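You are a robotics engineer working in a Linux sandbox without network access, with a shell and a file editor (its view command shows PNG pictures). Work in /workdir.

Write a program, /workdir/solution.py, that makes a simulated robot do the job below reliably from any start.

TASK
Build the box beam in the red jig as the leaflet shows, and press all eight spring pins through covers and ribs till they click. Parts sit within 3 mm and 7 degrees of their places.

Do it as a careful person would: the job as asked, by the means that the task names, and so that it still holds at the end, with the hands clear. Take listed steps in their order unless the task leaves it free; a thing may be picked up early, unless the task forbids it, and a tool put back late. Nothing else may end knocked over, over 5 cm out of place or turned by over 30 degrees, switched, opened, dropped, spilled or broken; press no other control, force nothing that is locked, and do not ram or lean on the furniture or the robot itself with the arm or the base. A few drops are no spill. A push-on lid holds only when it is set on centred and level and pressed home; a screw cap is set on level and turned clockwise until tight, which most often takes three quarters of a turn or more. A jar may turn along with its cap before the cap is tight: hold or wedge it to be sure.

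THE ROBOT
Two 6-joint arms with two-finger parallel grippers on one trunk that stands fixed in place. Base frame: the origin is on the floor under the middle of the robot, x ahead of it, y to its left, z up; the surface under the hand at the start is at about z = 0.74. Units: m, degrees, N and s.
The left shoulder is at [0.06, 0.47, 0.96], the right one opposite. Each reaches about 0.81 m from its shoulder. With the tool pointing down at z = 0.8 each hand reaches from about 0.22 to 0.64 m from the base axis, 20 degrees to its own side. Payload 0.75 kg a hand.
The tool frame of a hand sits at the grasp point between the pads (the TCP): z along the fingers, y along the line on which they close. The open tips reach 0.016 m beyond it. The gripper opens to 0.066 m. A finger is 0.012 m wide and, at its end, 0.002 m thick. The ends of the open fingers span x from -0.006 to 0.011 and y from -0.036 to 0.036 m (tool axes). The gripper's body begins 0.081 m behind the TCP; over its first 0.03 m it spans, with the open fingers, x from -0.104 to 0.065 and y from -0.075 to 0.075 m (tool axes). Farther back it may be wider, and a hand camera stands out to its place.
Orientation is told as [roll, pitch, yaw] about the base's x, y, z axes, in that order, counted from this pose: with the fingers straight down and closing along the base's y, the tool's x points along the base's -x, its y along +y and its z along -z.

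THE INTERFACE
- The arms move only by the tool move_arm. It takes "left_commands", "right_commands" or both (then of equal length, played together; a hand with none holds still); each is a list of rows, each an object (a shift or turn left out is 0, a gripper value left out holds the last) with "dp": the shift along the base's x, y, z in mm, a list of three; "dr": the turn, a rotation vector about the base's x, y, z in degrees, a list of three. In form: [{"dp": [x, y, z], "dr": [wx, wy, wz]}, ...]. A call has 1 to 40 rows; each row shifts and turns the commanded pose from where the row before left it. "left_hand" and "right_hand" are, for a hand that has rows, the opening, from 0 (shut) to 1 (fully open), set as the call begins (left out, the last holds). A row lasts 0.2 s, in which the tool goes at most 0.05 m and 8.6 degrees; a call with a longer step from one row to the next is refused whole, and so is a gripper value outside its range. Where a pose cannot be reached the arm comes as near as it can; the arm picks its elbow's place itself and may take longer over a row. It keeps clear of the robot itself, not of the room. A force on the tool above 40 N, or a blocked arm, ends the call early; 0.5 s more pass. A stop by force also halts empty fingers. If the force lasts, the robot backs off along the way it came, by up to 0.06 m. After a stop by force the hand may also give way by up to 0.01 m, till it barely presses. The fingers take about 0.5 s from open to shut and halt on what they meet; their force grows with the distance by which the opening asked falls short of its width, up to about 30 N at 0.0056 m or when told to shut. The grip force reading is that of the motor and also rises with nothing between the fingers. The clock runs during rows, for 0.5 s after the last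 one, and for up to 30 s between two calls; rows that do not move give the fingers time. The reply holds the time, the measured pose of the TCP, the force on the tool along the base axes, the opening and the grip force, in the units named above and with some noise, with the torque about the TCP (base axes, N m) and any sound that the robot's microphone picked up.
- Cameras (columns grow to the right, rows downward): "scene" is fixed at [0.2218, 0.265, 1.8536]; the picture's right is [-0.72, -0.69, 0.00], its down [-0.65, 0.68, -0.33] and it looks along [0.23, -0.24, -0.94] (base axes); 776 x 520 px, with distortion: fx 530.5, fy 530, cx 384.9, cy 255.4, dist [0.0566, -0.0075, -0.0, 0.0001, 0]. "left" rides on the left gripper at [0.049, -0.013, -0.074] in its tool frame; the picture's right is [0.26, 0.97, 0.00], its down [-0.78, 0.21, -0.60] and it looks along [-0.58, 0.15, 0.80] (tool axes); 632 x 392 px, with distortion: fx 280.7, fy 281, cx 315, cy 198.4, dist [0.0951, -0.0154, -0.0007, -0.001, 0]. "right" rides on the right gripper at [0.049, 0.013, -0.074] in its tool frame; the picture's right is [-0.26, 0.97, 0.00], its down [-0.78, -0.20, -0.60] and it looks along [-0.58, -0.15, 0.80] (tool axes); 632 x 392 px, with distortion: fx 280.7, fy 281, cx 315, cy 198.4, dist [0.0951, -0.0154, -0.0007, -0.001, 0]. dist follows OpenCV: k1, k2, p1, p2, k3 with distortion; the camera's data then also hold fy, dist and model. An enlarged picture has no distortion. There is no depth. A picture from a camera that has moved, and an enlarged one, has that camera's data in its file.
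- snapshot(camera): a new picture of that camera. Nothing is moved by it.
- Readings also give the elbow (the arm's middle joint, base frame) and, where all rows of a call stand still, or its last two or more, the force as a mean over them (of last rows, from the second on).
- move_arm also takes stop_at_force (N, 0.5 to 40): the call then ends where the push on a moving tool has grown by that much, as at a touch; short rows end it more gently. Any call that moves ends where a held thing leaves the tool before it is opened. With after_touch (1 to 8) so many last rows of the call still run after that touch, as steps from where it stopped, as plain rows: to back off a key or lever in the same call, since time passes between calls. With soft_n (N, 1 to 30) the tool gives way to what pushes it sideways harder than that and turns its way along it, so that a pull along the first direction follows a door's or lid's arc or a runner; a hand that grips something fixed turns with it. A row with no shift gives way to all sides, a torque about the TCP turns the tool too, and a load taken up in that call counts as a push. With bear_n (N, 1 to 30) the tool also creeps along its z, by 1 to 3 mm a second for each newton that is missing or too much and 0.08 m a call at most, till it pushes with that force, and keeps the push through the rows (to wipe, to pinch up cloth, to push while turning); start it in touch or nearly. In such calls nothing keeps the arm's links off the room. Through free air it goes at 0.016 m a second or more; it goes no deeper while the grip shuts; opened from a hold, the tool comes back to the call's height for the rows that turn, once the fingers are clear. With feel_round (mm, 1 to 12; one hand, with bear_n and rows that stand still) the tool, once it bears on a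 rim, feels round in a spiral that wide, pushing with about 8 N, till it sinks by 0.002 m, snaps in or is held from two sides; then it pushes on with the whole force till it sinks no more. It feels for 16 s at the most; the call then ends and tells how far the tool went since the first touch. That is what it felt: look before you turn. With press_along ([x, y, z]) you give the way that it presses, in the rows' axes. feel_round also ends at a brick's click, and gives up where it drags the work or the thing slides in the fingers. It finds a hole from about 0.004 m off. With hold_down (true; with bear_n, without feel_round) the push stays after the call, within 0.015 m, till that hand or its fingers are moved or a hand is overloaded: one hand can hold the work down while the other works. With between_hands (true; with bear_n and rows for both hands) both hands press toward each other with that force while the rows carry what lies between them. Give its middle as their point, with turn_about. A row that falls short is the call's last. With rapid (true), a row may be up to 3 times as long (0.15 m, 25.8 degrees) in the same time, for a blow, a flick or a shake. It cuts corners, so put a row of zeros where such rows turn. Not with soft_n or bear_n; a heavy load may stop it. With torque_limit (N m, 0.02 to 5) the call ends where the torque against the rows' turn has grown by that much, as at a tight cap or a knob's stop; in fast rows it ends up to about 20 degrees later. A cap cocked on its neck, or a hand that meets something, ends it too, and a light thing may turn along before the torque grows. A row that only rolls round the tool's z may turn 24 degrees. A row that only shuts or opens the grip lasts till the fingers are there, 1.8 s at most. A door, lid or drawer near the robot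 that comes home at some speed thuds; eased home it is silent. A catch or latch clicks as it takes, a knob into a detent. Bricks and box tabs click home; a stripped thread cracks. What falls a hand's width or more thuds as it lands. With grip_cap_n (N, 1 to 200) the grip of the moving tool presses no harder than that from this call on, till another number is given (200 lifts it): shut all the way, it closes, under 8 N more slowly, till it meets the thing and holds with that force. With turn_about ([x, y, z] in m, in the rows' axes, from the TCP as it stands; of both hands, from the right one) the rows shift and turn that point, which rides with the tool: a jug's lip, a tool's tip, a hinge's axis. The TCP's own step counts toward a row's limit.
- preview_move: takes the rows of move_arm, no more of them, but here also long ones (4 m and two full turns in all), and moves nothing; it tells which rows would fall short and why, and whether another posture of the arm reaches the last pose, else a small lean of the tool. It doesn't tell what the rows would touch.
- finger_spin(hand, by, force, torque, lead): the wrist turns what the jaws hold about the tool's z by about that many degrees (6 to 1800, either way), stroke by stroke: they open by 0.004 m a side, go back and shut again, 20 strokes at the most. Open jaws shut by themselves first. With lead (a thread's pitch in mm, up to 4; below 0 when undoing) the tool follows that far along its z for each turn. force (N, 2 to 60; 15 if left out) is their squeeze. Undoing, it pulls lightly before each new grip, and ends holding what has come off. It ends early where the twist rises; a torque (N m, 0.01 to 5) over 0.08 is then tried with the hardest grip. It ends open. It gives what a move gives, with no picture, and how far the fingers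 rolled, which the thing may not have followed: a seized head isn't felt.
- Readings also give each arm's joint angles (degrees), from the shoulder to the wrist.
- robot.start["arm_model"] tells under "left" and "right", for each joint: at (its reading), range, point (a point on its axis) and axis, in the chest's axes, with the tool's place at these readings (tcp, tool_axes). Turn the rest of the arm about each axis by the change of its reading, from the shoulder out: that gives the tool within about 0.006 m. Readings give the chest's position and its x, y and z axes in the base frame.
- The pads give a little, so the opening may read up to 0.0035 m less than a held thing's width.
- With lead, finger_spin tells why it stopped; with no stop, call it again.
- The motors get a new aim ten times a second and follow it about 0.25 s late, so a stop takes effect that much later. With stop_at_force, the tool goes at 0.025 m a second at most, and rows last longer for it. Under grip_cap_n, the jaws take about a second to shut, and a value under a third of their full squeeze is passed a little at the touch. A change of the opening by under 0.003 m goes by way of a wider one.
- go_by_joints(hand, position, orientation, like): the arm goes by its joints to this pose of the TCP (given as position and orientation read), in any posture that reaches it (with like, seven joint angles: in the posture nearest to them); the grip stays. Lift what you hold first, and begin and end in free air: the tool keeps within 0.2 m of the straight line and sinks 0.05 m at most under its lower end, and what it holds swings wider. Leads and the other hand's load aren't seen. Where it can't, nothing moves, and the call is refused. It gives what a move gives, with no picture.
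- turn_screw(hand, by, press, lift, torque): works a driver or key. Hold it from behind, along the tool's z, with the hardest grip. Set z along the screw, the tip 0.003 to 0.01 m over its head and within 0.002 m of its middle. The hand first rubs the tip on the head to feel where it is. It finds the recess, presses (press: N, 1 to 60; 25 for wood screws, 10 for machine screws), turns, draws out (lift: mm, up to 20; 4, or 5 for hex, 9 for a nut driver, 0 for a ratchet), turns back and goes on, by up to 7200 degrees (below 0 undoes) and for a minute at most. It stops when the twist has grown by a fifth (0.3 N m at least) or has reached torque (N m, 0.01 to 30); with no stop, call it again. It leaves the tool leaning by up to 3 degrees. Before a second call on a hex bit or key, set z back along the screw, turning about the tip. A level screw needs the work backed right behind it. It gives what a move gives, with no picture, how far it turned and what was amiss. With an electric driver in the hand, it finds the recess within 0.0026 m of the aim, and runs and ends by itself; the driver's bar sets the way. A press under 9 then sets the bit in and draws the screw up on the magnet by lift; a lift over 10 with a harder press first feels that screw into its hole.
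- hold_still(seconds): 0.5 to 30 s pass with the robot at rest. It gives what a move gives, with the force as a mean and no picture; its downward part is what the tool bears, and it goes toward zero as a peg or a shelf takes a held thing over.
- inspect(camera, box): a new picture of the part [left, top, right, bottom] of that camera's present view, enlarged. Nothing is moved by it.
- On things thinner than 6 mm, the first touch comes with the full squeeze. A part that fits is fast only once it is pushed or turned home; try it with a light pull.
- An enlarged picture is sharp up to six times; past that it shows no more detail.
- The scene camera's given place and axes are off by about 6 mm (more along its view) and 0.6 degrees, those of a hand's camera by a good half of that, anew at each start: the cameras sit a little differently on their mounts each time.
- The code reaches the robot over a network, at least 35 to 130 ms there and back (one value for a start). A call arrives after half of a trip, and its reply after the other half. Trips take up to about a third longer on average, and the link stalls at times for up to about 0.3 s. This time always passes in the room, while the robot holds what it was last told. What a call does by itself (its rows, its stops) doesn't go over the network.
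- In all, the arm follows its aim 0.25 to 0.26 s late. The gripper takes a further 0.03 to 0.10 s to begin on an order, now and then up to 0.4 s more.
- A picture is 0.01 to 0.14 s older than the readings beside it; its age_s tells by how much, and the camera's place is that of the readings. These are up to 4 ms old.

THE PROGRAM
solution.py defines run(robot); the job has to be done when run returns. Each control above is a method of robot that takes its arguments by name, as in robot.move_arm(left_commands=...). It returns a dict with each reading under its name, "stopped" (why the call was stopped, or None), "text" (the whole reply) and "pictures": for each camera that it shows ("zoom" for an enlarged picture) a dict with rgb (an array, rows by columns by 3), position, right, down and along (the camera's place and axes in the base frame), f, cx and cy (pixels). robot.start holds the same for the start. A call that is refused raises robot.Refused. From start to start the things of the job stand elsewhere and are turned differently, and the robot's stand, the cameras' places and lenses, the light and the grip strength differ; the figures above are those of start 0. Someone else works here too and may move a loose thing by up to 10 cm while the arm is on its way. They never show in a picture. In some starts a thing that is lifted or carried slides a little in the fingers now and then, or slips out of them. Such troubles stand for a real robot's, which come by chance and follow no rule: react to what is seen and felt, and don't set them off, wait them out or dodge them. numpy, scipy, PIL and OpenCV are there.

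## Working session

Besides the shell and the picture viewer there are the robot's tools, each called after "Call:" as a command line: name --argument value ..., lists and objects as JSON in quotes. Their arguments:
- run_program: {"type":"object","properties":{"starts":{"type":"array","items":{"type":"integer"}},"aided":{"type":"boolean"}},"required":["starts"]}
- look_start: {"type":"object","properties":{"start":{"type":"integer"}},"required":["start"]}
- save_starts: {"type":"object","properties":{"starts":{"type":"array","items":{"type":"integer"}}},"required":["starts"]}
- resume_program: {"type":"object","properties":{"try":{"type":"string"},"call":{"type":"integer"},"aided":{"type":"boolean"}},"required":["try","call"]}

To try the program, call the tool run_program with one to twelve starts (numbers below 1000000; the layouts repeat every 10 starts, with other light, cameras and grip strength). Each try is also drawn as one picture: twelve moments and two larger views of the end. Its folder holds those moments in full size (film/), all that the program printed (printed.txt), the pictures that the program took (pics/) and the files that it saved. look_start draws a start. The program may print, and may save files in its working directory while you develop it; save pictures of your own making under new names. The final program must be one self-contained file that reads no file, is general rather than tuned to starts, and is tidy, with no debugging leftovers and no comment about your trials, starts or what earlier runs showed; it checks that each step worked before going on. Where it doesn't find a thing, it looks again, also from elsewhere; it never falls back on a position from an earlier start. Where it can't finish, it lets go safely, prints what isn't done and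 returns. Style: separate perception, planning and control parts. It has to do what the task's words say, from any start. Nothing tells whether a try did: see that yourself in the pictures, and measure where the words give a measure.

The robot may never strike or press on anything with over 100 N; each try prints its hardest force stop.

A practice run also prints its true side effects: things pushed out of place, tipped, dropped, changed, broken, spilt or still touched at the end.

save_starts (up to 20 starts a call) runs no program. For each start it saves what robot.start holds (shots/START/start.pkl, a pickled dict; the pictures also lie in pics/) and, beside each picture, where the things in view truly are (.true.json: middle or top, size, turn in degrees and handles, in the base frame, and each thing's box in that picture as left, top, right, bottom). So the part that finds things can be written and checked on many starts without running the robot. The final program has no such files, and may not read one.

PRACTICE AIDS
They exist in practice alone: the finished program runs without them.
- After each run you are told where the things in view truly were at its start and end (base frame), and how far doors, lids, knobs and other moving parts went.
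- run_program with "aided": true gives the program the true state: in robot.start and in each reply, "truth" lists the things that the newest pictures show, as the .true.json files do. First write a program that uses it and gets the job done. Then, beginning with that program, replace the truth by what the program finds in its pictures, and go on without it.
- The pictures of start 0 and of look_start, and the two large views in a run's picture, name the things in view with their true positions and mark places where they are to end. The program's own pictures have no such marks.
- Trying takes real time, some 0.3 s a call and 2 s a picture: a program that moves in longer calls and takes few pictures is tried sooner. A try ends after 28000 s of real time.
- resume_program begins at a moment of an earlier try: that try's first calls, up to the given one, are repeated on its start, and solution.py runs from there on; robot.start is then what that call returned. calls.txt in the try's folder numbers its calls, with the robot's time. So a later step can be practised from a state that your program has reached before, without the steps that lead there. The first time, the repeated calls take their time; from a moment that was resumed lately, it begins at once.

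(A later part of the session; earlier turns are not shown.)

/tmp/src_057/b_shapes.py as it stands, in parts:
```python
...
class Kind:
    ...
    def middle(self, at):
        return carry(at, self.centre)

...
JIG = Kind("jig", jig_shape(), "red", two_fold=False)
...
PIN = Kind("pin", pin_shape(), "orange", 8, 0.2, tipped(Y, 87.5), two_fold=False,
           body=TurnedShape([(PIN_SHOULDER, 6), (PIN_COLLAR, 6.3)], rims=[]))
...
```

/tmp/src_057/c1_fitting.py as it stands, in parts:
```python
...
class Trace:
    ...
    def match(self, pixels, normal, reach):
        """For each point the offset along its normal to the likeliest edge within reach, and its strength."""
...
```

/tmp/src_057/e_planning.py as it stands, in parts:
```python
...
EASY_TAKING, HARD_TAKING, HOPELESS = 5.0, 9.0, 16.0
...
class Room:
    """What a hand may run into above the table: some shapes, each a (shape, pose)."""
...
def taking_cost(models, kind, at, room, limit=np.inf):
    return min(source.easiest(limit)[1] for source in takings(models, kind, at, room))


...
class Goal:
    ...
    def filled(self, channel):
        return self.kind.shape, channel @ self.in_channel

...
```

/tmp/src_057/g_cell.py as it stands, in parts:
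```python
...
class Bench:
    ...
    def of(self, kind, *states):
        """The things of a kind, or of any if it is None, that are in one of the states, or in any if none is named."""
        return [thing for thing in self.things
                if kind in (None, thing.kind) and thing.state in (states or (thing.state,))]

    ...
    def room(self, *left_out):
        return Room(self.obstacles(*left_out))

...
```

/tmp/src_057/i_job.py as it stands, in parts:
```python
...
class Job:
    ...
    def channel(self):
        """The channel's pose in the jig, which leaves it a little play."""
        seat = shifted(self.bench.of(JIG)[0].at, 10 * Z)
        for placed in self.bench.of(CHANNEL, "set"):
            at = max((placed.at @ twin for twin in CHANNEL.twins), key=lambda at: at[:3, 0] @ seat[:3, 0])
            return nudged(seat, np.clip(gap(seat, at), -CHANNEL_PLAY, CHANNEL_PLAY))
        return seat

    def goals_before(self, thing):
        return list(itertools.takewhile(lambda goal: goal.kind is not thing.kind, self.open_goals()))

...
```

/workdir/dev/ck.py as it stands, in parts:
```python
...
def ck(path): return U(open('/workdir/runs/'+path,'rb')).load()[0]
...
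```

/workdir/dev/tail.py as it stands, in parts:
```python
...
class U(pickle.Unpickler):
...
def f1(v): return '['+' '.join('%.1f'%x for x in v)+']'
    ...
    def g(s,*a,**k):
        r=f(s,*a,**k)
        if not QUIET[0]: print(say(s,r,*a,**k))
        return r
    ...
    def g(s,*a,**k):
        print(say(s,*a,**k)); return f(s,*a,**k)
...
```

View /workdir/runs/057_start145/film.png

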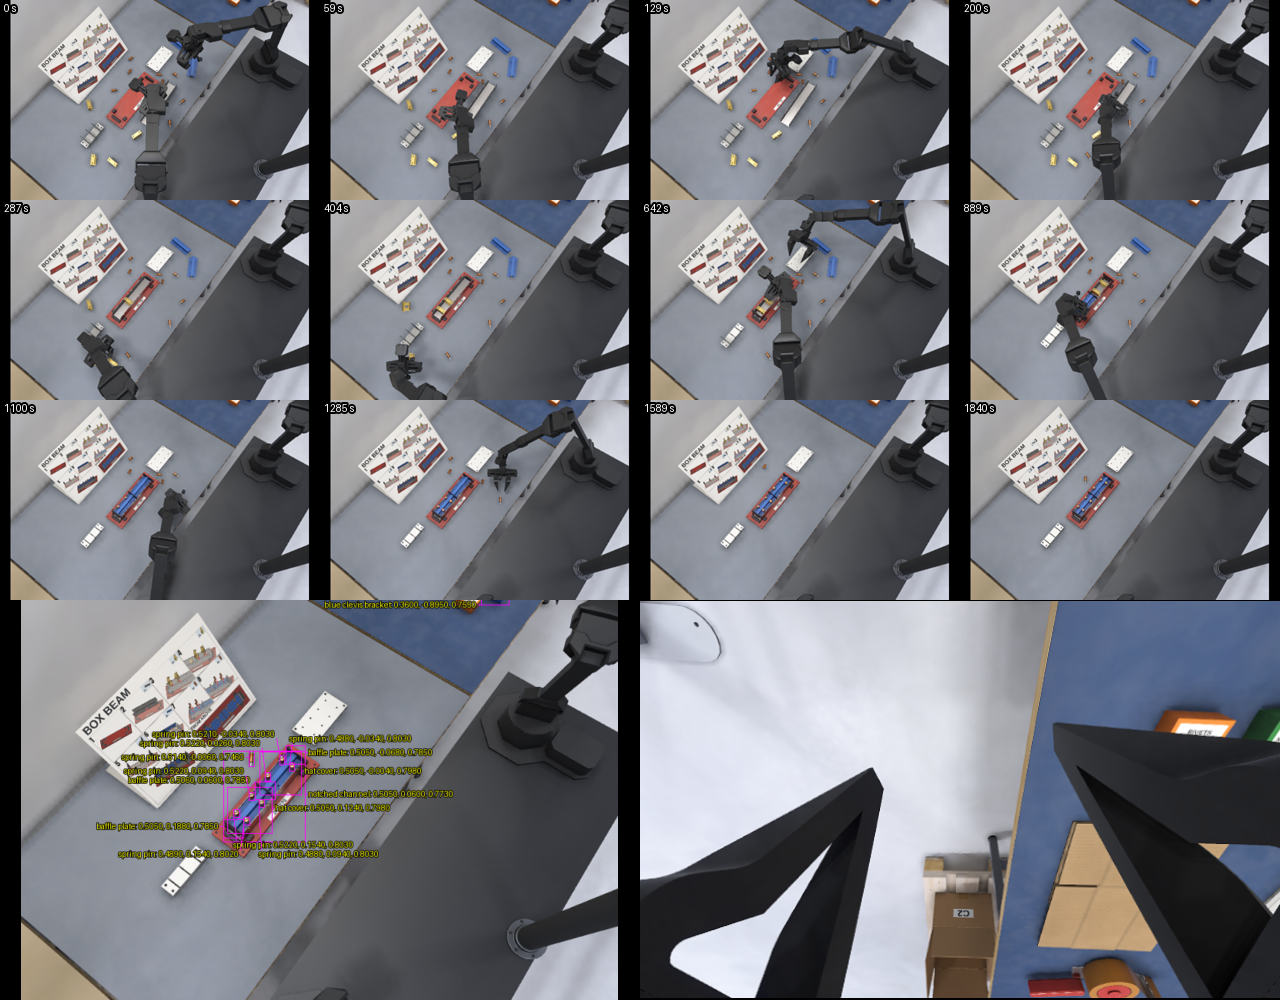

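```bash
cd /workdir && grep -n "EASY_TAKING\|HARD_TAKING\|HOPELESS" src/*.py | head -20; cat dev/lean.py | head -60; sed -n 1,330p src/e_planning.py
```

```text
src/e_planning.py:11:EASY_TAKING, HARD_TAKING, HOPELESS = 5.0, 9.0, 16.0
src/e_planning.py:539:            ease = min(min((source.cost + source.own).min() for source in sources), HOPELESS)
src/e_planning.py:556:                costs = [np.inf if end is None else taking_cost(models, kind, end, room, HOPELESS) for end in ends]
src/e_planning.py:558:                pushes.append(Push(cost + height / 10 + 2 * endwise, np.minimum(costs, HOPELESS).mean(), model.side,
src/i_job.py:52:        cost = taking_cost(self.models, thing.kind, thing.at, later, HARD_TAKING)
src/i_job.py:53:        if EASY_TAKING < cost <= HARD_TAKING:
src/i_job.py:55:        return cost > HARD_TAKING
src/i_job.py:64:            hard = cost > EASY_TAKING if thing.state == "loose" and thing.pushes < 3 else np.isinf(cost)
from ck import *
def leans(run):
    f=open('/workdir/runs/%s/lean.pkl'%run,'rb'); out=[]
    while True:
        try: n,(png,fo,mid,cam,scr),things,idx,place,reach,truth=U(f).load()
        except EOFError: return out
        v=View(dict(f=fo,cx=mid[0],cy=mid[1],rgb=cv2.imdecode(png,1)),cam); v.screens=scr
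        out.append(dict(n=n,view=v,things=things,thing=things[idx],place=place,reach=reach,truth=truth))


# ======================================================================================
# PLANNING: room for the hand, grasps, and ways from a part's place to its goal
# ======================================================================================

FULL_OPENING, EMPTY_WIDTH = 66.0, 0.45
PLATFORM = box_shape((-200, -620, 700), (190, 620, 835))
FREE_HEIGHT = TABLE + 100
HOVER = 35.0
EASY_TAKING, HARD_TAKING, HOPELESS = 5.0, 9.0, 16.0


@functools.lru_cache(maxsize=None)
def hand_shape(opening, side):
    """The room that a hand takes, in the tool's frame; all but the fingers have some to spare."""
    shape, half = Shape(), opening / 2
    sections = [(16, -3, 8, 0, 2.2), (-34, -19, 19, 3, 21), (-45, -22, 27, 3, 23), (-76, -27, 27, 3, 26)]
    for sign in (1, -1):
        rings = [[(x, sign * (half + y), z) for x, y in rectangle(*sides)] for z, *sides in sections]
        shape.solids += [np.vstack(rings[:2]), np.vstack(rings[1:])]
    camera = -13 if side == "left" else 13
    for low, high in (((-32, -78, -110), (27, 78, -73)), ((-118, -28, -143), (-55, 28, -87)),
                      ((20, camera - 17, -100), (68, camera + 17, -66)), ((-58, -36, -235), (40, 36, -106))):
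        shape.solid(rectangle(low[0], high[0], low[1], high[1]), 2, low[2], high[2])
    return shape


def hand_on_table(opening, side, tool):
    """The hand's shape, and the tool's pose lifted as far as the table would lift it."""
    hand = hand_shape(opening, side)
    return hand, shifted(tool, max(TABLE - carry(tool, hand.corners())[:, 2].min(), 0) * Z)


def depth_in(planes, points):
    """The least distance of the points from the convex solids; below zero inside."""
    if not len(planes) or not len(points):
        return np.inf
    return float((planes[..., :3] @ points.T.astype(np.float32) + planes[..., 3:]).max(1).min())


class Room:
    """What a hand may run into above the table: some shapes, each a (shape, pose)."""

    def __init__(self, things):
        self.things = [(shape, at, inverse(at), carry(at, shape.corners())) for shape, at in things]
        self.low = np.array([corners.min(0) for *_, corners in self.things]).reshape(-1, 3)
        self.high = np.array([corners.max(0) for *_, corners in self.things]).reshape(-1, 3)

    def clearance(self, shape, at, enough=8.0):
        """How far a shape stays from everything, up to enough."""
        solids = [carry(at, solid) for solid in shape.solids]
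        corners, back = np.vstack(solids), inverse(at)
        low, high = (np.array([extreme(solid, 0) for solid in solids]) for extreme in (np.min, np.max))
        meets = ((low[:, None] < self.high + enough) & (high[:, None] > self.low - enough)).all(2)
        least = enough
        for index in np.flatnonzero(meets.any(0)):
            other, there, from_there, _ = self.things[index]
            least = min(least, depth_in(other.planes(), carry(from_there, corners)),
                        depth_in(shape.planes()[meets[:, index]], carry(back @ there, other.ridges())))
        return least


def raised(model, tool, points, height):
    """The tool lifted till these points of it are at that height, and drawn in as far as the reach asks."""
    tool = shifted(tool, max(height - carry(tool, points)[:, 2].min(), 0) * Z)
    inward = -model.outward(tool)
    for _ in range(40):
        if model.joints(tool)[2] > model.linkage.crook + 19:
            break
        tool = shifted(tool, 4 * inward)
    return tool


def stand_off(model, tool, carried, room, back=40.0):
    """The tool drawn back along its fingers, and lifted till all that it carries is clear: a place to look from."""
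    tool = shifted(tool, -back * tool[:3, 2])
    for _ in range(20):
        tool = raised(model, shifted(tool, 5 * Z), np.zeros((1, 3)), 0)
        if all(room.clearance(shape, tool @ at, 15) >= 15 for shape, at in carried):
            break
    return tool


def straight(model, start, end, near):
    steps = int(np.linalg.norm(gap(start, end)) / 30) + 1
    return [model.joints(nudged(start, gap(start, end) * k / steps), near) for k in range(1, steps + 1)]


def plan_path(model, q, goal, carried, room):
    """Joint angles that lead to the goal: straight if it is near, else over the things.

    Carried is what rides on the tool, each a (shape, pose).
    """
    points = np.vstack([carry(at, shape.corners()) for shape, at in carried])
    start, end = model.tool(q), model.joints(goal)
    if np.linalg.norm(gap(start, goal)) < 100 and np.abs(end - q).max() < 30:
        path = straight(model, start, goal, q)
        if all(room.clearance(shape, model.tool(step) @ at, 12) >= 12 for step in path for shape, at in carried):
            return path
    trials = []
    for height, draw in itertools.product((0, 30, 70, 130), (0, 60, 140)):
        ups = [raised(model, tool, points, FREE_HEIGHT + height) for tool in (start, goal)]
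        ins = [shifted(up, draw * unit((model.linkage.shoulder - up[:3, 3]) * [1, 1, 0])) for up in ups]
        first, last = model.joints(ins[0], q), model.joints(ins[1], end)
        between = [model.tool(step) for step in np.linspace(first, last, int(np.abs(last - first).max() / 12) + 3)]
        least = min(min(carry(tool, points)[:, 2].min() - FREE_HEIGHT + 20 for tool in between),
                    min(room.clearance(shape, tool @ at, 25) - 15 for tool in between[1:-1] for shape, at in carried))
        path = straight(model, start, ups[0], q) + [first, last, model.joints(ups[1], end)]
        trials.append((least, path + straight(model, ups[1], goal, end)))
        if least > 9:
            break
    return max(trials, key=lambda trial: trial[0])[1]


def paced(path, top=38.0, gain=9.0):
    """Samples of a path of joint angles, one a row, that gather speed gently and slow down for corners; then a rest."""
    legs = np.diff(path, axis=0) * [10, 10, 9, 5, 5, 5]
    lengths = np.linalg.norm(legs, axis=1) + 1e-6
    marks, real = np.r_[0, np.cumsum(lengths)], np.flatnonzero(lengths > 0.5)
    bends = np.linalg.norm(np.diff(legs[real] / lengths[real, None], axis=0), axis=1)
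    corners, limits = np.r_[0, marks[real[1:]], marks[-1]], gain / np.r_[2, np.maximum(bends, gain / top), 2]
    along, speed = [0.0], 0.0
    while along[-1] < marks[-1]:
        speed = min(top, speed + gain, np.sqrt(limits ** 2 + 2 * gain * np.abs(corners - along[-1] - speed / 2)).min())
        along.append(along[-1] + speed)
    along = np.r_[along[1:], along[-1]] * marks[-1] / along[-1]
    return np.column_stack([np.interp(along, marks, angles) for angles in path.T])


def stance(model, target, tilt, swing, roll):
    """The rotation of a tool near the target that tilts away from the shoulder, is swung aside, and is rolled."""
    away = target - model.linkage.shoulder
    return about_z(np.degrees(np.arctan2(away[1], away[0])) + swing) @ about_y(-tilt) @ POINTING_DOWN @ about_z(roll)


def viewpoint(model, target, distance, tilt, swing, roll, high=0.0):
    """A tool pose whose camera faces the target, or has it high in its picture, over the fingers."""
    rotation = stance(model, target, tilt, swing, roll)
    camera = pose(rotation=rotation) @ inverse(model.fingers)
    tool = pose(target - distance * unit(camera[:3, 2] - high * camera[:3, 1]) - camera[:3, 3], rotation)
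    return raised(model, tool, hand_shape(FULL_OPENING, model.side).corners(), FREE_HEIGHT)


def best_view(model, target, distances, room, dislike):
    """The easiest free tool pose whose camera faces the target. Dislike gives a cost for the direction of the sight."""
    choices = []
    for distance, *angles in itertools.product(distances, range(0, 76, 15), range(-40, 41, 20), (-150, 150, 0)):
        tool = viewpoint(model, target, distance, *angles, 0.3)
        camera = tool @ inverse(model.fingers)
        sight = target - camera[:3, 3]
        if angle_between(sight, camera[:3, 2] - 0.3 * camera[:3, 1]) < 12 and sight[2] < -0.3 * distance:
            cost = model.strain(model.joints(tool)) + np.linalg.norm(sight) / 200 + dislike(unit(sight))
            choices.append((cost, len(choices), tool))
    hand = hand_shape(FULL_OPENING, model.side)
    return next((tool for cost, _, tool in sorted(choices) if cost < 9 and room.clearance(hand, tool, 40) >= 40), None)


class Grasp:
    """A pinch of a part: the tool's pose in the part's frame, the pinched point and the width between the pads.

    A grasp that isn't fine only serves to move the part to another place on the table.
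    The fingers may come up to the twist off square, and turn the part as they shut.
    """

    def __init__(self, tool, point, width, cost=0.0, fine=True, twist=0):
        self.tool, self.point, self.width = tool, np.array(point, float), width
        self.cost, self.fine, self.twist = cost, fine, twist

    def matches(self, width):
        return max(self.width - 4, EMPTY_WIDTH) < width < self.width + 3


def both_ways(*values):
    return [0] + [sign * value for value in values for sign in (1, -1)]


TILTS = both_ways(15, 25, 32, 37, 42, 47, 52, 58)


def fan(points, closing, up, width, floor, tilts=TILTS, **traits):
    """Pinches at some (point, cost), from above and tilted about the closing line, with the camera on either side.

    The fingers pass the point as far as they can while their lowest corner sinks no more than floor below it.
    """
    grasps = []
    for (point, cost), tilt, flip in itertools.product(points, tilts, (1, -1)):
        toward, slope = -turn(tilt * closing) @ up, np.radians(abs(tilt))
        across = np.cross(flip * closing, toward)
        depth = min((floor - 5.5 * np.sin(slope)) / np.cos(slope), 8.0)
        tool = pose(point + (depth - 16) * toward - 2.5 * across, np.c_[across, flip * closing, toward])
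        grasps.append(Grasp(tool, point, width, cost, **traits))
    return grasps


rough = functools.partial(fan, fine=False)


def side_on(grasps):
    """Adds a cost to those pinches in which the hand's camera would look along the part's z axis."""
    for grasp in grasps:
        grasp.cost += 1.5 * unit(carry(grasp.tool, (49, 0, -74)) - grasp.point)[2] ** 4
    return grasps


GRASPS = {
    CHANNEL: fan([((x, 0, 30), (x / 10) ** 2) for x in both_ways(10, 18)], Y, Z, 54, 12),
    RIB: fan([((0, y, 34), (y / 14) ** 2) for y in both_ways(8, 15)], X, Z, 18, 9, twist=15),
    BAFFLE: fan([((0, y, z), (y / 25) ** 2 + (z < 55) * 0.2) for y in both_ways(10, 19) for z in (57, 46)], X, Z, 2, 8),
    COVER: fan([((x, 0, 11), (x / 28) ** 2) for x in both_ways(15, 30, 45)], Y, Z, 15, 7, twist=46),
    PIN: side_on(fan([((0, 0, 29), 0), ((0, 0, 32), 0.5), ((0, 0, 23), 0.3)], Y, -X, 12, 5.4, twist=48)),
}
ROUGH_GRASPS = {
    RIB: rough([((0, y, 38.5), 1) for y in both_ways(6)], X, Z, 18, 9, TILTS[5:], twist=42)
    + rough([((3, y, z), 0.5) for y in both_ways(15) for z in (0.8, 37)], Z, X, 2, 8, twist=52)
    + rough([((-8, 0, 34), 3)], Y, Z, 60, 9)
    + rough([((2, 0, 37), 1)], Y, X, 49, 5.5)
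    + rough([((-8, 0, 16), 1)], Y, -X, 49, 9)
    + rough([((-8, 0, 12), 2)], Y, -Z, 49, 8)
    + rough([((0, y, 4), abs(y) / 10) for y in both_ways(12)], X, -Z, 18, 9, twist=15)
    + [grasp for up in (X, -X) for grasp in rough([((0, y, 19), 1) for y in both_ways(12)], Z, up, 38, 7.5)],
    BAFFLE: [grasp for up in (X, -X) for grasp in rough([((0, 0, 18), 1)], Y, up, 49, 1.5, TILTS[:5])]
    + rough([((0, y, 8), 1) for y in both_ways(12)], X, -Z, 2, 8)
    + [grasp for side in (1, -1) for grasp in rough([((0, 20 * side, z), 1) for z in (15, 35, 55)], X, side * Y, 2, 8)],
    COVER: rough([((x, 0, 1), 1 + (x / 28) ** 2) for x in both_ways(15, 30)], Y, -Z, 49, 8, twist=12),
    PIN: rough([((0, 0, 38), 2)], Y, -X, 14, 5.4, twist=36) + rough([((0, 0, 16), 2)], Y, -X, 12, 5.4, twist=14)
    + rough([((0, 0, 20), 1.2)], Y, -X, 12, 5.4, twist=36)
    + [grasp for side in (1, -1)
       for grasp in rough([((0, 1.5 * side, PIN_LENGTH / 2), 1.5)], Z, -X, PIN_LENGTH, 5.4,
                          side * np.array(TILTS[1::2]))],
}
SIDE_GRASPS = {
    RIB: [grasp for side in (1, -1) for points, closing, width in (([(0, 34), (0, 4)], X, 18), ([(-8, 19)], X, 2),
                                                                   ([(0, 19)], Z, 38), ([(3, 37), (3, 0.8)], Z, 2))
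          for grasp in rough([((x, 17 * side, z), 1.5) for x, z in points], closing, side * Y, width, 6)],
    COVER: rough([((x, 0, 4), 1 + (x / 28) ** 2) for x in both_ways(15, 45)], Y, Z, 49, 4)
    + [grasp for side in (1, -1)
       for grasp in rough([((x, 19 * side, 1), 1 + (x / 28) ** 2) for x in both_ways(15, 45)], Z, side * Y, 2, 6)
       + rough([((54 * side, 0, 11), 3)], Y, side * X, 15, 8)],
}
SPARES = (20, 12, 7)
TWISTS = {
    RIB: [(skew, 0) for skew in both_ways(15, 30, 42, 52)],
    COVER: [(skew, 0) for skew in both_ways(12, 24, 36, 46)],
    PIN: [(skew, roll) for roll in both_ways(14, 26, 36) for skew in both_ways(12, 24, 36, 48)
          if abs(skew) + abs(roll) <= 50],
}


class Reach:
    """What each grasp of a part costs one arm at each of some poses. Crowding is looked into only when asked.

    With twists there is one pose, and the hand comes skewed about the upright and rolled about the part's z axis
    by each of these pairs of angles; the closing fingers then turn the part square.
    """

    def __init__(self, model, kind, grasps, poses, room, spares, lift=HOVER * Z, twists=((0, 0),), held=False):
        self.model, self.kind, self.grasps, self.room, self.spares, self.held = model, kind, grasps, room, spares, held
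        self.poses, self.twists = np.repeat(poses, len(twists), 0), np.tile(twists, (len(poses), 1))
        self.tools = self.poses[:, None] @ np.array([grasp.tool for grasp in grasps])
        pivots = carry(poses[0], [grasp.point for grasp in grasps])
        for place in np.flatnonzero(self.twists.any(1)):
            rotation = about_z(self.twists[place, 0]) @ turn(self.twists[place, 1] * poses[0][:3, 2])
            self.tools[place, :, :3] = rotation @ self.tools[place, :, :3]
            self.tools[place, :, :3, 3] += pivots - pivots @ rotation.T
        lifted = pose(lift) @ self.tools
        self.cost = (model.strain(model.joints(self.tools)) + model.strain(model.joints(lifted))) / 2
        self.cost += ((self.twists != 0) + (self.twists / [24, 14]) ** 2).sum(1, keepdims=True)
        self.cost[np.abs(self.twists).max(1, keepdims=True) > [grasp.twist for grasp in grasps]] = np.inf
        self.cost += (np.maximum(np.degrees(np.arccos(-self.tools[..., 2, 2].clip(-1, 1))) - 52, 0) / 8) ** 2
        floor = TABLE - 2 - 3 * held - np.abs(self.twists[:, 1:]) / 25
        for width in {grasp.width for grasp in grasps}:
            corners = hand_shape(width, model.side).corners()
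            lowest = (self.tools[..., 2, :3] @ corners.T).min(-1) + self.tools[..., 2, 3]
            self.cost[(lowest < floor) & [grasp.width == width for grasp in grasps]] = np.inf
        self.own, self.fine = np.array([grasp.cost for grasp in grasps]), np.array([grasp.fine for grasp in grasps])
        self.openings = {}

    def check(self, place, index):
        """Adds the cost of crowding and picks the opening; tells whether that had been done before."""
        if (place, index) in self.openings:
            return True
        own = Room([] if self.held else [(self.kind.shape, self.poses[place])])
        tool, choices = self.tools[place, index], []
        width, skewed, side = self.grasps[index].width, self.twists[place, 0] != 0, self.model.side
        for rank, spare in enumerate((18, 26, 38, 54) if skewed else self.spares):
            opening = min(width + spare, FULL_OPENING)
            (hand, landed), least = hand_on_table(opening, side, tool), 5.0
            for above in (shifted(landed, rise * Z) for rise in (0, 10, 24)):
                least = min(least, self.room.clearance(hand, above, 5.0))
                if least < 0.2 or own.clearance(hand, above, 3.0) < (1.7 if skewed else 0.8):
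                    break
            else:
                shutting = (self.room.clearance(*hand_on_table(part, side, tool), 1)
                            for part in np.arange(opening - 8, width, -8))
                if landed[2, 3] < tool[2, 3] + 9 and all(clearance > 0 for clearance in shutting):
                    choices.append((0.3 * rank + ((5 - least) / 3) ** 2, opening))
                    if least >= 5:
                        break
        if choices and skewed:
            squared = tool @ inverse(self.grasps[index].tool)
            choices = choices if self.room.clearance(self.kind.shape, squared, 1.0) > 0 else []
        crowding, self.openings[place, index] = min(choices, default=(np.inf, None))
        self.cost[place, index] += crowding
        return False

    def check_best(self, index):
        return self.check(self.cost[:, index].argmin(), index)

    def easiest(self, limit=np.inf):
        """The cheapest grasp that has room, and its cost; that is infinite if none stays under the limit."""
        while True:
            total = self.cost.min(0) + self.own
            index = total.argmin()
            if not total[index] < limit:
                return index, np.inf
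            if self.check_best(index):
                return index, total[index]


def takings(models, kind, at, room, failures=0, twisted=True):
    """For each arm, the ways to take a part up from where it lies. Each failure brings other ways to the fore."""
    grasps = GRASPS[kind] + ROUGH_GRASPS.get(kind, []) + ([] if kind.lies_flat(at) else SIDE_GRASPS.get(kind, []))
    grasps = [grasp for grasp in grasps if at[2, :3] @ grasp.tool[:3, 2] < -0.35] or grasps
    twists = TWISTS[kind] if twisted and kind in TWISTS else [(0, 0)]
    sources = [Reach(model, kind, grasps, [at], room, SPARES, twists=twists) for model in models]
    for source in sources * (failures > 1):
        source.cost += 3 * np.random.default_rng(failures).random(len(source.grasps))
    for source in sources * (kind is CHANNEL):
        loads = [source.model.linkage.loads(q, kind.weight)[1] for q in source.model.joints(source.tools[0])]
```

```bash
cd /workdir && sed -n 330,440p src/e_planning.py; sed -n 580,680p src/e_planning.py; cat dev/ck.py
```

```text
        loads = [source.model.linkage.loads(q, kind.weight)[1] for q in source.model.joints(source.tools[0])]
        source.cost += (np.maximum(np.array(loads) + 0.6 - SHOULDER_STRENGTH, 0) / 0.6) ** 2
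    return sources


def taking_cost(models, kind, at, room, limit=np.inf):
    return min(source.easiest(limit)[1] for source in takings(models, kind, at, room))


class Move:
    """One carry of a part: who takes it and how, and whether it goes to its goal, the table or the other hand."""

    def __init__(self, cost, source, index, destination, final=False, taker=None):
        place, grasp = source.cost[:, index].argmin(), source.grasps[index]
        self.cost, self.side = cost, source.model.side
        self.twist, self.taking_cost = source.twists[place], source.cost[place, index]
        self.grasp = Grasp(grasp.tool, grasp.point, grasp.width, 0, grasp.fine and abs(self.twist[1]) < 20, grasp.twist)
        self.approach = inverse(source.poses[place]) @ source.tools[place, index]
        self.opening = source.openings[place, index]
        self.destination, self.final, self.taker = destination, final, taker

    def rank(self):
        return self.cost - 2.5 * self.final

    def still_fits(self, model, kind, at, room):
        """Whether the grasp is about as good with the part in this pose; the opening is picked anew."""
        reach = Reach(model, kind, [self.grasp], [at], room, SPARES, twists=[self.twist])
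        reach.check(0, 0)
        self.opening = reach.openings[0, 0]
        return reach.cost[0, 0] < self.taking_cost + 2.5


def direct_move(source, goal):
    """Takes the part to its goal in the grasp in which it is picked up; the goal has the source's grasps."""
    while True:
        twists = source.twists[source.cost.argmin(0)]
        total = source.cost.min(0) + goal.cost.min(0) + source.own + 3 * twists.any(1)
        total[~source.fine | (np.abs(twists[:, 1]) > 20)] = np.inf
        index = total.argmin()
        if not np.isfinite(total[index]):
            return None
        if source.check_best(index) and goal.check_best(index):
            return Move(total[index], source, index, goal.poses[goal.cost[:, index].argmin()], final=True)


def staged_move(source, put, take, goal, spot_costs, limit):
    """Sets the part down where an arm can take it again in a grasp that suits the goal."""
    while True:
        first, second = source.cost.min(0) + source.own / 2 + put.cost, take.cost + goal.cost.min(0) + goal.own
        total = first.min(1) + second.min(1) + spot_costs
        spot = total.argmin()
        if not total[spot] < limit:
            return None
        one, two = first[spot].argmin(), second[spot].argmin()
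        if source.check_best(one) and goal.check_best(two) and put.check(spot, one) and take.check(spot, two):
            return Move(total[spot], source, one, put.poses[spot])


def handed_move(source, give, take, goal, spot_costs, limit):
    """Holds the part out so that the other hand can take it in a grasp that suits the goal.

    From a rough grasp any fine one is a gain, even if it doesn't suit the goal.
    """
    meeting = np.full((len(give.grasps), len(take.grasps)), np.inf)
    for giving, taking in zip(give.cost + spot_costs[:, None], take.cost):
        meeting = np.minimum(meeting, giving[:, None] + taking)
    meeting[give.tools[0, :, :3, 2] @ take.tools[0, :, :3, 2].T > 0.3] = np.inf
    tried, detour = set(), np.where(source.fine, np.inf, 8)[:, None]
    while True:
        picking = source.cost.min(0) + source.own / 2
        total = meeting + picking[:, None] + np.minimum(goal.cost.min(0), detour) + goal.own
        one, two = np.unravel_index(total.argmin(), total.shape)
        if not total[one, two] < limit:
            return None
        if not (source.check_best(one) and goal.check_best(two)):
            continue
        spot = (give.cost[:, one] + take.cost[:, two] + spot_costs).argmin()
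        opening = min(take.grasps[two].width + 16, FULL_OPENING)
        if (one, two) in tried:
            taking = Reach(take.model, take.kind, [take.grasps[two]], [take.poses[spot]], take.room, (16,))
            taking.openings[0, 0] = opening
            return Move(total[one, two], source, one, give.poses[spot], taker=Move(0, taking, 0, None))
        giver = Room([(hand_shape(min(give.grasps[one].width + 16, FULL_OPENING), give.model.side),
                       give.tools[spot, one])])
        hand, tool = hand_shape(opening, take.model.side), take.tools[spot, two]
        least = 12
        for by in (0 * Z, -20 * tool[:3, 2], -45 * tool[:3, 2], 20 * give.tools[spot, one, :3, 2], 12 * Z, -12 * Z):
            least = min(least, giver.clearance(hand, shifted(tool, by), 12)) if least > 4 else 0
        meeting[one, two] += ((12 - least) / 6) ** 2 if least > 4 else np.inf
        tried.add((one, two))


def meeting_spots(kind):
    """Poses in which a part can be held out between the arms, and a cost for not being upright."""
    ups = [up for up in itertools.product((0, 1, -1), repeat=3) if any(up)]
    leans = [turn(unit(np.cross(up, Z) + 1e-6 * X) * angle_between(up, Z)) for up in ups]
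    spots = [shifted(pose(rotation=about_z(yaw) @ lean) @ pose(-kind.centre), (x, y, 920))
             for lean in leans for yaw in range(0, 360, 30) for x, y in ((340, 0), (400, 50), (400, -50))]
    return spots, np.array([0.7 * (spot[2, 2] < 0.9) + 3 * (kind is not BAFFLE) for spot in spots])


def pressing_move(models, at, room):
    """The best pinch of a standing pin's plunger in which the fingers' lowest corners bear on its collar."""
    collar, grasps, moves = PIN_COLLAR * Z, [], []
    for grasp in fan([(collar, 0)], Y, Z, 7, 0)[2:]:
        corner = min(([x, 0, 16] for x in (-2.5, 7.5)), key=lambda corner: grasp.tool[2, :3] @ corner)
        tool = shifted(grasp.tool, collar - carry(grasp.tool, corner))
        grasps.append(Grasp(tool, collar, 7, (angle_between(tool[:3, 2], -Z) / 40) ** 2))
    poses = [at @ level_pose((0, 0, 0), yaw) for yaw in range(0, 180, 12)]
    for model in models:
        reach = Reach(model, PIN, grasps, poses, room, (14, 9), 15 * Z, held=True)

def table_spots(kind, room, table_edge):
    """Poses in which a part can be set down on free table, and a cost for being near other things."""
    radius = np.linalg.norm(carry(kind.rests[0], kind.shape.corners())[:, :2], axis=1).max()
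    places, free = free_table(room, table_edge + radius + 15)
    costs = (np.maximum(radius + 45 - free, 0) / 30) ** 2 + (places[:, 0] < table_edge + radius + 30) * 0.2
    chosen = []
    for k in np.argsort(costs + np.abs(places[:, 1]) / 300):
        if free[k] > 0.7 * radius + 12 and all(np.linalg.norm(places[k] - places[j]) > 30 for j in chosen):
            chosen.append(k)
    spots = [(level_pose((*places[k], TABLE), yaw) @ kind.rests[0], costs[k], free[k] > radius + 10)
             for k in chosen[:36] for yaw in range(0, 360 // len(kind.twins), 18)]
    spots = [(at, cost) for at, cost, roomy in spots if roomy or room.clearance(kind.shape, at, 10) >= 10]
    return [at for at, _ in spots], np.array([cost for _, cost in spots])


def dropping_tool(model, room, table_edge):
    """The hand pointing down, with its fingertips just over the freest part of the table that it reaches with ease."""
    places, free = free_table(room, table_edge + 60)
    tools = np.array([pose((*place, TABLE + 17), POINTING_DOWN) for place in places])
    strain = model.strain(model.joints(pose(50 * Z) @ tools))
    return tools[np.argmin(strain - np.minimum(free, places[:, 0] - table_edge - 30).clip(None, 90) / 10)]


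def stands_in_hole(at, home):
    return np.linalg.norm((at - home)[:2, 3]) < 3 and at[2, 3] - home[2, 3] < 11 and angle_between(at[:3, 2], Z) < 12


def sunk(at, home):
    """Whether a pin is deeper in its hole than it gets without being pressed."""
    return np.linalg.norm((at - home)[:2, 3]) < 6 and at[2, 3] - home[2, 3] < 5.5


class Goal:
    """A part's place in the beam: the poses that fill it, and how far above them the part first meets the rest."""

    def __init__(self, kind, in_channel, rise):
        self.kind, self.in_channel, self.rise = kind, in_channel, rise

    def filled(self, channel):
        return self.kind.shape, channel @ self.in_channel

    def poses(self, channel):
        turns = [level_pose((0, 0, 0), yaw) for yaw in range(0, 360, 12)] if self.kind is PIN else self.kind.twins
        return [channel @ self.in_channel @ twin for twin in turns]


class Planner:
    """Finds the first carry of the cheapest way that takes a part to its goal.

    If other goals come first, the part is laid ready for the time when their parts are in the room too.
    """

    def __init__(self, models, goal, earlier_goals, channel, shapes, table_edge):
        self.models, self.goal, self.kind, self.table_edge = models, goal, goal.kind, table_edge
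        self.room, self.later_room = Room(shapes), Room(shapes + [other.filled(channel) for other in earlier_goals])
        self.poses, self.due = goal.poses(channel), not earlier_goals
        self.ends = [self.end(model, GRASPS[self.kind]) for model in models]

    def end(self, model, grasps, held=False):
        """The grasps at the goal. A cover is rolled toward the far wall there, which takes more reach."""
        lift = (self.goal.rise + 12) * Z + 18 * X * (self.kind is COVER)
        return Reach(model, self.kind, grasps, self.poses, self.later_room, (4,), lift, held=held)

    def from_table(self, at, failures):
        sources = takings(self.models, self.kind, at, self.room, failures)
        moves = [direct_move(source, self.end(source.model, source.grasps)) for source in sources * self.due]
        return self.best(sources, list(filter(None, moves)))

    def from_hand(self, model, grasp):
        source = Reach(model, self.kind, [grasp], self.poses[:1], self.room, (4,), held=True)
        source.cost[:], source.openings[0, 0] = 0, None
        move = self.due and direct_move(source, self.end(model, [grasp], held=True))
        return move if move and move.cost < 8 else self.best([source], [move] if move else [])

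    def best(self, sources, moves):
        """The best of these moves, and of those that lead to the goal by way of the table or of the other hand."""
        def limit():
            return min([move.rank() for move in moves], default=60)

        sources = [source for source in sources if np.isfinite(source.easiest()[1])]
        if sources and self.kind is not BAFFLE and limit() > 0.3:
            poses, costs = table_spots(self.kind, self.later_room, self.table_edge)
            takes = [(Reach(end.model, self.kind, end.grasps, poses, self.later_room, (20,)), end)
                     for end in self.ends if poses and np.isfinite(end.cost).any()]
            for source in sources * bool(takes):
                put = Reach(source.model, self.kind, source.grasps, poses, self.room, (20,), held=source.held)
                for take, end in takes:
                    moves += filter(None, [staged_move(source, put, take, end, costs, limit())])
        if self.kind in (RIB, BAFFLE, COVER) and limit() > (0.3 if self.kind is BAFFLE else 6):
            poses, costs = meeting_spots(self.kind)
            for source, end in itertools.product(sources, self.ends):
                if end.model is not source.model:
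                    give, take = (Reach(reach.model, self.kind, reach.grasps, poses, Room([]), (20,), 0 * Z)
                                  for reach in (source, end))
                    moves += filter(None, [handed_move(source, give, take, end, costs, limit())])
        return min(moves, key=Move.rank, default=None)
from vis import *
exec(open('/workdir/dev/tail.py').read())
SPY[0]=object()
def ck(path): return U(open('/workdir/runs/'+path,'rb')).load()[0]
def fits(run):
    f=open('/workdir/runs/%s/fits.pkl'%run,'rb'); out=[]
    while True:
        try: n,who,name,vs,shape,guess,spread,screens,at=U(f).load()
        except EOFError: return out
        views=[]
        for png,fo,mid,cam,scr in vs:
            v=View(dict(f=fo,cx=mid[0],cy=mid[1],rgb=cv2.imdecode(png,1)),cam); v.screens=scr; views.append(v)
        out.append(dict(n=n,who=who,name=name,view=v,views=views,shape=shape,guess=guess,spread=spread,screens=screens,at=at))
```

```bash
cd /workdir && cat > dev/t_behind.py <<'E'
from lean import *
import time
for s in (150,151,152,153,154,145,146,147,148,149):
    run='057_start%d'%s
    cks=sorted(glob.glob('/workdir/runs/'+run+'/ck_*'),key=lambda p:int(p.split('_')[-1][:-4]))
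    print('==',run)
    for which in (0,1):
        job=ck(run+'/'+cks[which].split('/')[-1]); b=job.bench; channel=job.channel()
        jig=b.of(JIG)[0].at
        print(' ck',which,'jig',f1(jig[:3,3]))
        for th in b.of(PIN,'loose'):
            built=[(o.kind.shape,o.at) for o in b.of(None,'fixed','set')]
            later=Room(built+[g.filled(channel) for g in job.goals_before(th)])
            mid=PIN.middle(th.at)
            if mid[0]<jig[0,3]: continue
            print('   pin',f1(mid),'rel',f1(mid-jig[:3,3]),'now %.1f later %.1f'%(taking_cost(job.models,PIN,th.at,b.room(th),HOPELESS),taking_cost(job.models,PIN,th.at,later,HOPELESS)))
E
cd dev && timeout 500 python3 -u t_behind.py
```

```text
== 057_start150
 ck 0 jig [558.4 109.1 740.0]
   pin [639.1 -224.8 746.5] rel [80.7 -333.9 6.5] now inf later inf
   pin [636.2 46.4 746.5] rel [77.9 -62.7 6.5] now 13.8 later inf
   pin [605.0 -310.3 746.5] rel [46.6 -419.4 6.5] now 0.0 later 0.0
 ck 1 jig [558.4 109.1 740.0]
   pin [641.6 -247.3 746.5] rel [83.3 -356.4 6.5] now 1.5 later 1.5
   pin [604.8 -310.3 746.5] rel [46.5 -419.4 6.5] now 0.0 later 0.0
== 057_start151
 ck 0 jig [508.0 7.0 740.0]
   pin [525.5 -185.0 746.5] rel [17.5 -191.9 6.5] now 13.3 later 13.3
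 ck 1 jig [508.0 7.0 740.0]
   pin [554.8 -183.9 746.5] rel [46.9 -190.9 6.5] now 2.8 later 4.9
== 057_start152
 ck 0 jig [504.8 -34.1 740.0]
   pin [690.1 -265.1 746.5] rel [185.3 -231.1 6.5] now 1.7 later 1.7
   pin [603.2 -69.5 746.5] rel [98.4 -35.4 6.5] now 1.8 later inf
   pin [581.3 -218.3 746.5] rel [76.5 -184.2 6.5] now 0.6 later 1.5
   pin [518.8 -492.5 746.5] rel [14.0 -458.4 6.5] now 0.0 later 0.0
   pin [589.2 -353.6 746.5] rel [84.4 -319.5 6.5] now 5.0 later 5.0
 ck 1 jig [504.8 -34.1 740.0]
   pin [690.1 -265.1 746.5] rel [185.3 -231.1 6.5] now 1.7 later 1.7
   pin [581.3 -218.3 746.5] rel [76.5 -184.2 6.5] now 0.8 later 1.5
   pin [518.8 -492.5 746.5] rel [14.0 -458.4 6.5] now 0.0 later 0.0
   pin [589.2 -353.6 746.5] rel [84.4 -319.5 6.5] now 5.0 later 5.0
== 057_start153
 ck 0 jig [505.3 12.0 740.0]
   pin [626.8 -189.5 746.5] rel [121.5 -201.5 6.5] now 0.5 later 1.5
   pin [661.9 -324.1 746.5] rel [156.6 -336.1 6.5] now 0.6 later 0.6
   pin [751.2 -323.6 746.5] rel [245.9 -335.6 6.5] now 3.2 later 3.2
 ck 1 jig [505.3 12.0 740.0]
   pin [626.8 -189.5 746.5] rel [121.5 -201.5 6.5] now 1.4 later 1.5
   pin [661.9 -324.1 746.5] rel [156.6 -336.1 6.5] now 0.6 later 0.6
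   pin [751.2 -323.6 746.5] rel [245.9 -335.6 6.5] now 3.2 later 3.2
== 057_start154
 ck 0 jig [511.1 -48.0 740.0]
   pin [663.3 -410.9 746.5] rel [152.2 -362.9 6.5] now 0.1 later 0.1
   pin [622.5 -255.1 746.5] rel [111.3 -207.1 6.5] now 0.2 later 0.2
   pin [627.7 -317.3 746.5] rel [116.6 -269.3 6.5] now 0.0 later 0.0
 ck 1 jig [511.1 -48.0 740.0]
   pin [663.3 -410.9 746.5] rel [152.2 -362.9 6.5] now 0.1 later 0.1
   pin [622.5 -255.1 746.5] rel [111.3 -207.1 6.5] now 0.2 later 0.2
   pin [627.7 -317.3 746.5] rel [116.6 -269.3 6.5] now 0.0 later 0.0
== 057_start145
 ck 0 jig [510.6 57.8 740.0]
   pin [630.5 -62.8 746.5] rel [120.0 -120.7 6.5] now 4.6 later 6.0
   pin [674.5 -131.9 746.5] rel [163.9 -189.7 6.5] now 3.4 later 3.4
   pin [629.4 82.9 746.5] rel [118.8 25.1 6.5] now 2.0 later 9.7
 ck 1 jig [510.6 57.8 740.0]
   pin [630.5 -62.8 746.5] rel [120.0 -120.7 6.5] now 6.0 later 6.0
   pin [674.5 -131.9 746.5] rel [163.9 -189.7 6.5] now 3.4 later 3.4
== 057_start146
 ck 0 jig [551.6 109.2 740.0]
   pin [607.8 -324.4 746.5] rel [56.3 -433.6 6.5] now 0.0 later 0.0
   pin [676.4 -290.7 746.5] rel [124.9 -399.9 6.5] now 1.5 later 1.5
   pin [622.9 49.7 746.5] rel [71.3 -59.5 6.5] now 11.5 later inf
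 ck 1 jig [551.6 109.2 740.0]
   pin [607.9 -324.5 746.5] rel [56.4 -433.7 6.5] now 0.0 later 0.0
   pin [676.5 -290.8 746.5] rel [124.9 -400.0 6.5] now 1.5 later 1.5
== 057_start147
 ck 0 jig [560.4 -90.1 740.0]
   pin [785.7 -427.8 746.4] rel [225.3 -337.7 6.4] now 8.7 later 8.7
   pin [633.2 -213.7 747.3] rel [72.8 -123.5 7.3] now 0.4 later 1.5
   pin [712.5 -305.1 746.5] rel [152.2 -214.9 6.5] now 1.8 later 1.8
 ck 1 jig [560.4 -90.1 740.0]
   pin [785.7 -427.8 746.4] rel [225.3 -337.7 6.4] now 8.7 later 8.7
   pin [633.2 -213.7 747.3] rel [72.8 -123.5 7.3] now 1.5 later 1.5
   pin [712.5 -305.1 746.5] rel [152.2 -214.9 6.5] now 1.8 later 1.8
== 057_start148
 ck 0 jig [555.3 9.0 740.0]
   pin [645.2 -297.9 746.5] rel [89.8 -306.9 6.5] now 5.4 later 5.4
   pin [593.0 -420.9 746.5] rel [37.6 -429.9 6.5] now 0.1 later 0.1
   pin [642.3 -52.6 746.5] rel [87.0 -61.6 6.5] now 7.7 later inf
   pin [654.8 -125.3 746.5] rel [99.4 -134.3 6.5] now 1.0 later 2.9
 ck 1 jig [555.3 9.0 740.0]
   pin [645.2 -297.9 746.5] rel [89.8 -306.9 6.5] now 5.4 later 5.4
   pin [593.0 -420.9 746.5] rel [37.6 -429.9 6.5] now 0.1 later 0.1
   pin [654.8 -125.3 746.5] rel [99.4 -134.3 6.5] now 1.0 later 2.9
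== 057_start149
 ck 0 jig [554.4 9.4 740.0]
   pin [673.7 -444.8 746.5] rel [119.3 -454.2 6.5] now 0.3 later 0.3
   pin [693.6 -194.4 746.5] rel [139.2 -203.8 6.5] now 0.5 later 0.5
   pin [645.6 -62.9 746.5] rel [91.2 -72.3 6.5] now 5.4 later inf
   pin [647.0 -229.5 746.5] rel [92.6 -238.9 6.5] now 2.9 later 2.9
 ck 1 jig [554.4 9.4 740.0]
   pin [673.7 -444.8 746.5] rel [119.3 -454.2 6.5] now 0.3 later 0.3
   pin [693.6 -194.4 746.5] rel [139.2 -203.8 6.5] now 0.5 later 0.5
   pin [647.0 -229.5 746.5] rel [92.6 -238.9 6.5] now 2.9 later 2.9
```

```bash
cd /workdir && cat > dev/pushroll.py <<'E'
import re,glob,sys,numpy as np
num=r'(-?[\d.]+)'
for p in sorted(glob.glob('/workdir/runs/0[45]*/printed.txt')):
    L=open(p).read().split('\n'); last=None; down=False
    for l in L:
        m=re.match(r'PUSH (\w+) \[\s*%s\s+%s\s+%s\] by (\w+) (\w+) way \[\s*%s\s+%s'%((num,)*5),l)
        if m: last=m; down=False; continue
        if l.startswith(('PICK','!!')): last=None
        if last and ' step h0' in l: down=True
        if last and down and l.startswith('SURVEY'):
            if last.group(1)=='pin':
                a=np.array([float(last.group(2)),float(last.group(3))]); w=np.array([float(last.group(7)),float(last.group(8))])
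                ps=[np.array([float(x),float(y)]) for x,y in re.findall(r'pin\[\s*%s\s+%s'%(num,num),l)]
                if ps:
                    b=min(ps,key=lambda q:np.linalg.norm(q-a-w*0.8))
                    print(p.split('/')[-2],a,last.group(6),'way',w,'|w| %.0f'%np.linalg.norm(w),'moved',b-a,'%.0f'%np.linalg.norm(b-a), '  <<<' if np.linalg.norm(b-a)>np.linalg.norm(w)+12 else '')
            last=None
E
python3 dev/pushroll.py | tail -80
```

```text
040_start45 [632. -65.] t37H way [-26.  -2.] |w| 26 moved [-19.  -2.] 19 
040_start47 [ 784. -429.] t49L way [-23. -12.] |w| 26 moved [-8. -5.] 9 
041_start50 [637.  47.] t43H way [ 10. -12.] |w| 16 moved [ 7. -9.] 11 
041_start50 [646.  37.] t49L way [15.  7.] |w| 17 moved [10.  7.] 12 
041_start50 [656.  43.] t49L way [  4. -15.] |w| 16 moved [ 5. -6.] 8 
041_start50 [ 639. -225.] t22H way [ -7. -15.] |w| 17 moved [-4. -2.] 4 
041_start54 [ 509. -412.] t12L way [-59.  -0.] |w| 59 moved [-45.   2.] 45 
041_start57 [ 785. -430.] t49L way [-23. -12.] |w| 26 moved [-13.  -5.] 14 
042_start60 [ 639. -224.] t22H way [ -2. -39.] |w| 39 moved [  1. -23.] 23 
042_start60 [637.  47.] t43H way [26. 53.] |w| 59 moved [16. 15.] 22 
042_start61 [ 520. -185.] t0H way [38.  9.] |w| 39 moved [35.  0.] 35 
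042_start62 [ 585. -353.] t0H way [ -5. -15.] |w| 16 moved [-1. -9.] 9 
042_start62 [ 587. -363.] t0L way [ 11. -58.] |w| 59 moved [-14. -40.] 42 
042_start66 [624.  50.] t37H way [16. 36.] |w| 39 moved [14. 21.] 25 
046_start80 [ 638. -225.] t22H way [ -1. -39.] |w| 39 moved [ -2. -21.] 21 
046_start80 [636.  46.] t43H way [26. 53.] |w| 59 moved [23. 35.] 42 
046_start82 [ 585. -353.] t0H way [  7. -59.] |w| 59 moved [ -2. -35.] 35 
048_start80 [ 639. -225.] t22H way [ -1. -39.] |w| 39 moved [ -6. -23.] 24 
048_start80 [637.  46.] t43H way [26. 53.] |w| 59 moved [18. 16.] 24 
048_start80 [429. 394.] t0H way [  5. -15.] |w| 16 moved [ 4. -7.] 8 
048_start82 [ 585. -353.] t0L way [  6. -59.] |w| 59 moved [ -7. -45.] 46 
048_start87 [ 784. -428.] t49H way [-13.  23.] |w| 26 moved [-13.  15.] 20 
049_start101 [ 527. -187.] t0H way [38.  7.] |w| 39 moved [31.  4.] 31 
049_start107 [ 784. -430.] t49L way [-20.  33.] |w| 39 moved [ 9. 10.] 13 
049_start92 [ 585. -353.] t0H way [  6. -59.] |w| 59 moved [ -9. -48.] 49 
049_start92 [608. -57.] t37L way [-11.  12.] |w| 16 moved [-9.  9.] 13 
050_start100 [ 639. -224.] t22H way [ -1. -39.] |w| 39 moved [  3. -19.] 19 
050_start100 [636.  47.] t43H way [25. 53.] |w| 59 moved [26. 44.] 51 
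050_start102 [ 586. -353.] t0H way [  7. -59.] |w| 59 moved [ -4. -43.] 43 
050_start104 [341. -63.] t12H way [11. 11.] |w| 16 moved [4. 4.] 6 
050_start104 [ 277. -385.] t37H way [ 10. -12.] |w| 16 moved [ 10. -10.] 14 
050_start106 [624.  50.] t37H way [18. 19.] |w| 26 moved [ 8. 12.] 14 
050_start111 [ 526. -186.] t0L way [38.  8.] |w| 39 moved [33. -1.] 33 
050_start112 [ 585. -353.] t0H way [  6. -59.] |w| 59 moved [ -7. -45.] 46 
055_start120 [ 639. -224.] t22H way [ -1. -39.] |w| 39 moved [ -2. -28.] 28 
055_start120 [636.  47.] t43H way [25. 53.] |w| 59 moved [16. 10.] 19 
055_start121 [ 525. -186.] t0L way [13. -9.] |w| 16 moved [ 3. -6.] 7 
055_start121 [ 529. -189.] t0L way [14. -7.] |w| 16 moved [11.  1.] 11 
055_start121 [ 540. -188.] t12H way [-38.   9.] |w| 39 moved [-32.   2.] 32 
055_start122 [ 585. -353.] t0H way [  6. -59.] |w| 59 moved [ -8. -48.] 49 
055_start126 [624.  51.] t37H way [15. -6.] |w| 16 moved [16. -9.] 18 
055_start130 [ 639. -226.] t22H way [ -1. -39.] |w| 39 moved [ -4. -26.] 26 
055_start130 [636.  47.] t43H way [23. 54.] |w| 59 moved [17. 11.] 20 
056_start131 [ 521. -186.] t0H way [38.  9.] |w| 39 moved [35.  1.] 35 
056_start132 [ 585. -353.] t0L way [  7. -59.] |w| 59 moved [ -4. -49.] 49 
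056_start140 [ 638. -225.] t22H way [ -1. -39.] |w| 39 moved [  2. -21.] 21 
056_start140 [636.  46.] t43H way [26. 53.] |w| 59 moved [24. 45.] 51 
056_start141 [ 520. -186.] t0L way [38.  8.] |w| 39 moved [37.  1.] 37 
056_start142 [ 585. -352.] t0L way [  7. -59.] |w| 59 moved [ -8. -45.] 46 
056_start144 [ 509. -411.] t12L way [ 55. -22.] |w| 59 moved [51. -9.] 52 
057_start145 [676. -73.] t49L way [-4. 16.] |w| 16 moved [-61.  62.] 87   <<<
057_start145 [615. -15.] t43L way [-14.   8.] |w| 16 moved [3. 6.] 7 
057_start146 [624.  50.] t37H way [18. 19.] |w| 26 moved [11. 12.] 16 
057_start150 [ 638. -225.] t22H way [ -1. -39.] |w| 39 moved [  4. -22.] 22 
057_start150 [636.  46.] t43H way [25. 53.] |w| 59 moved [15. 12.] 19 
057_start151 [ 520. -185.] t0H way [38.  9.] |w| 39 moved [35.  1.] 35 
057_start151 [ 555. -185.] t12H way [59. -4.] |w| 59 moved [28. -6.] 29 
057_start152 [ 585. -352.] t0H way [  6. -59.] |w| 59 moved [ -7. -51.] 51 
```

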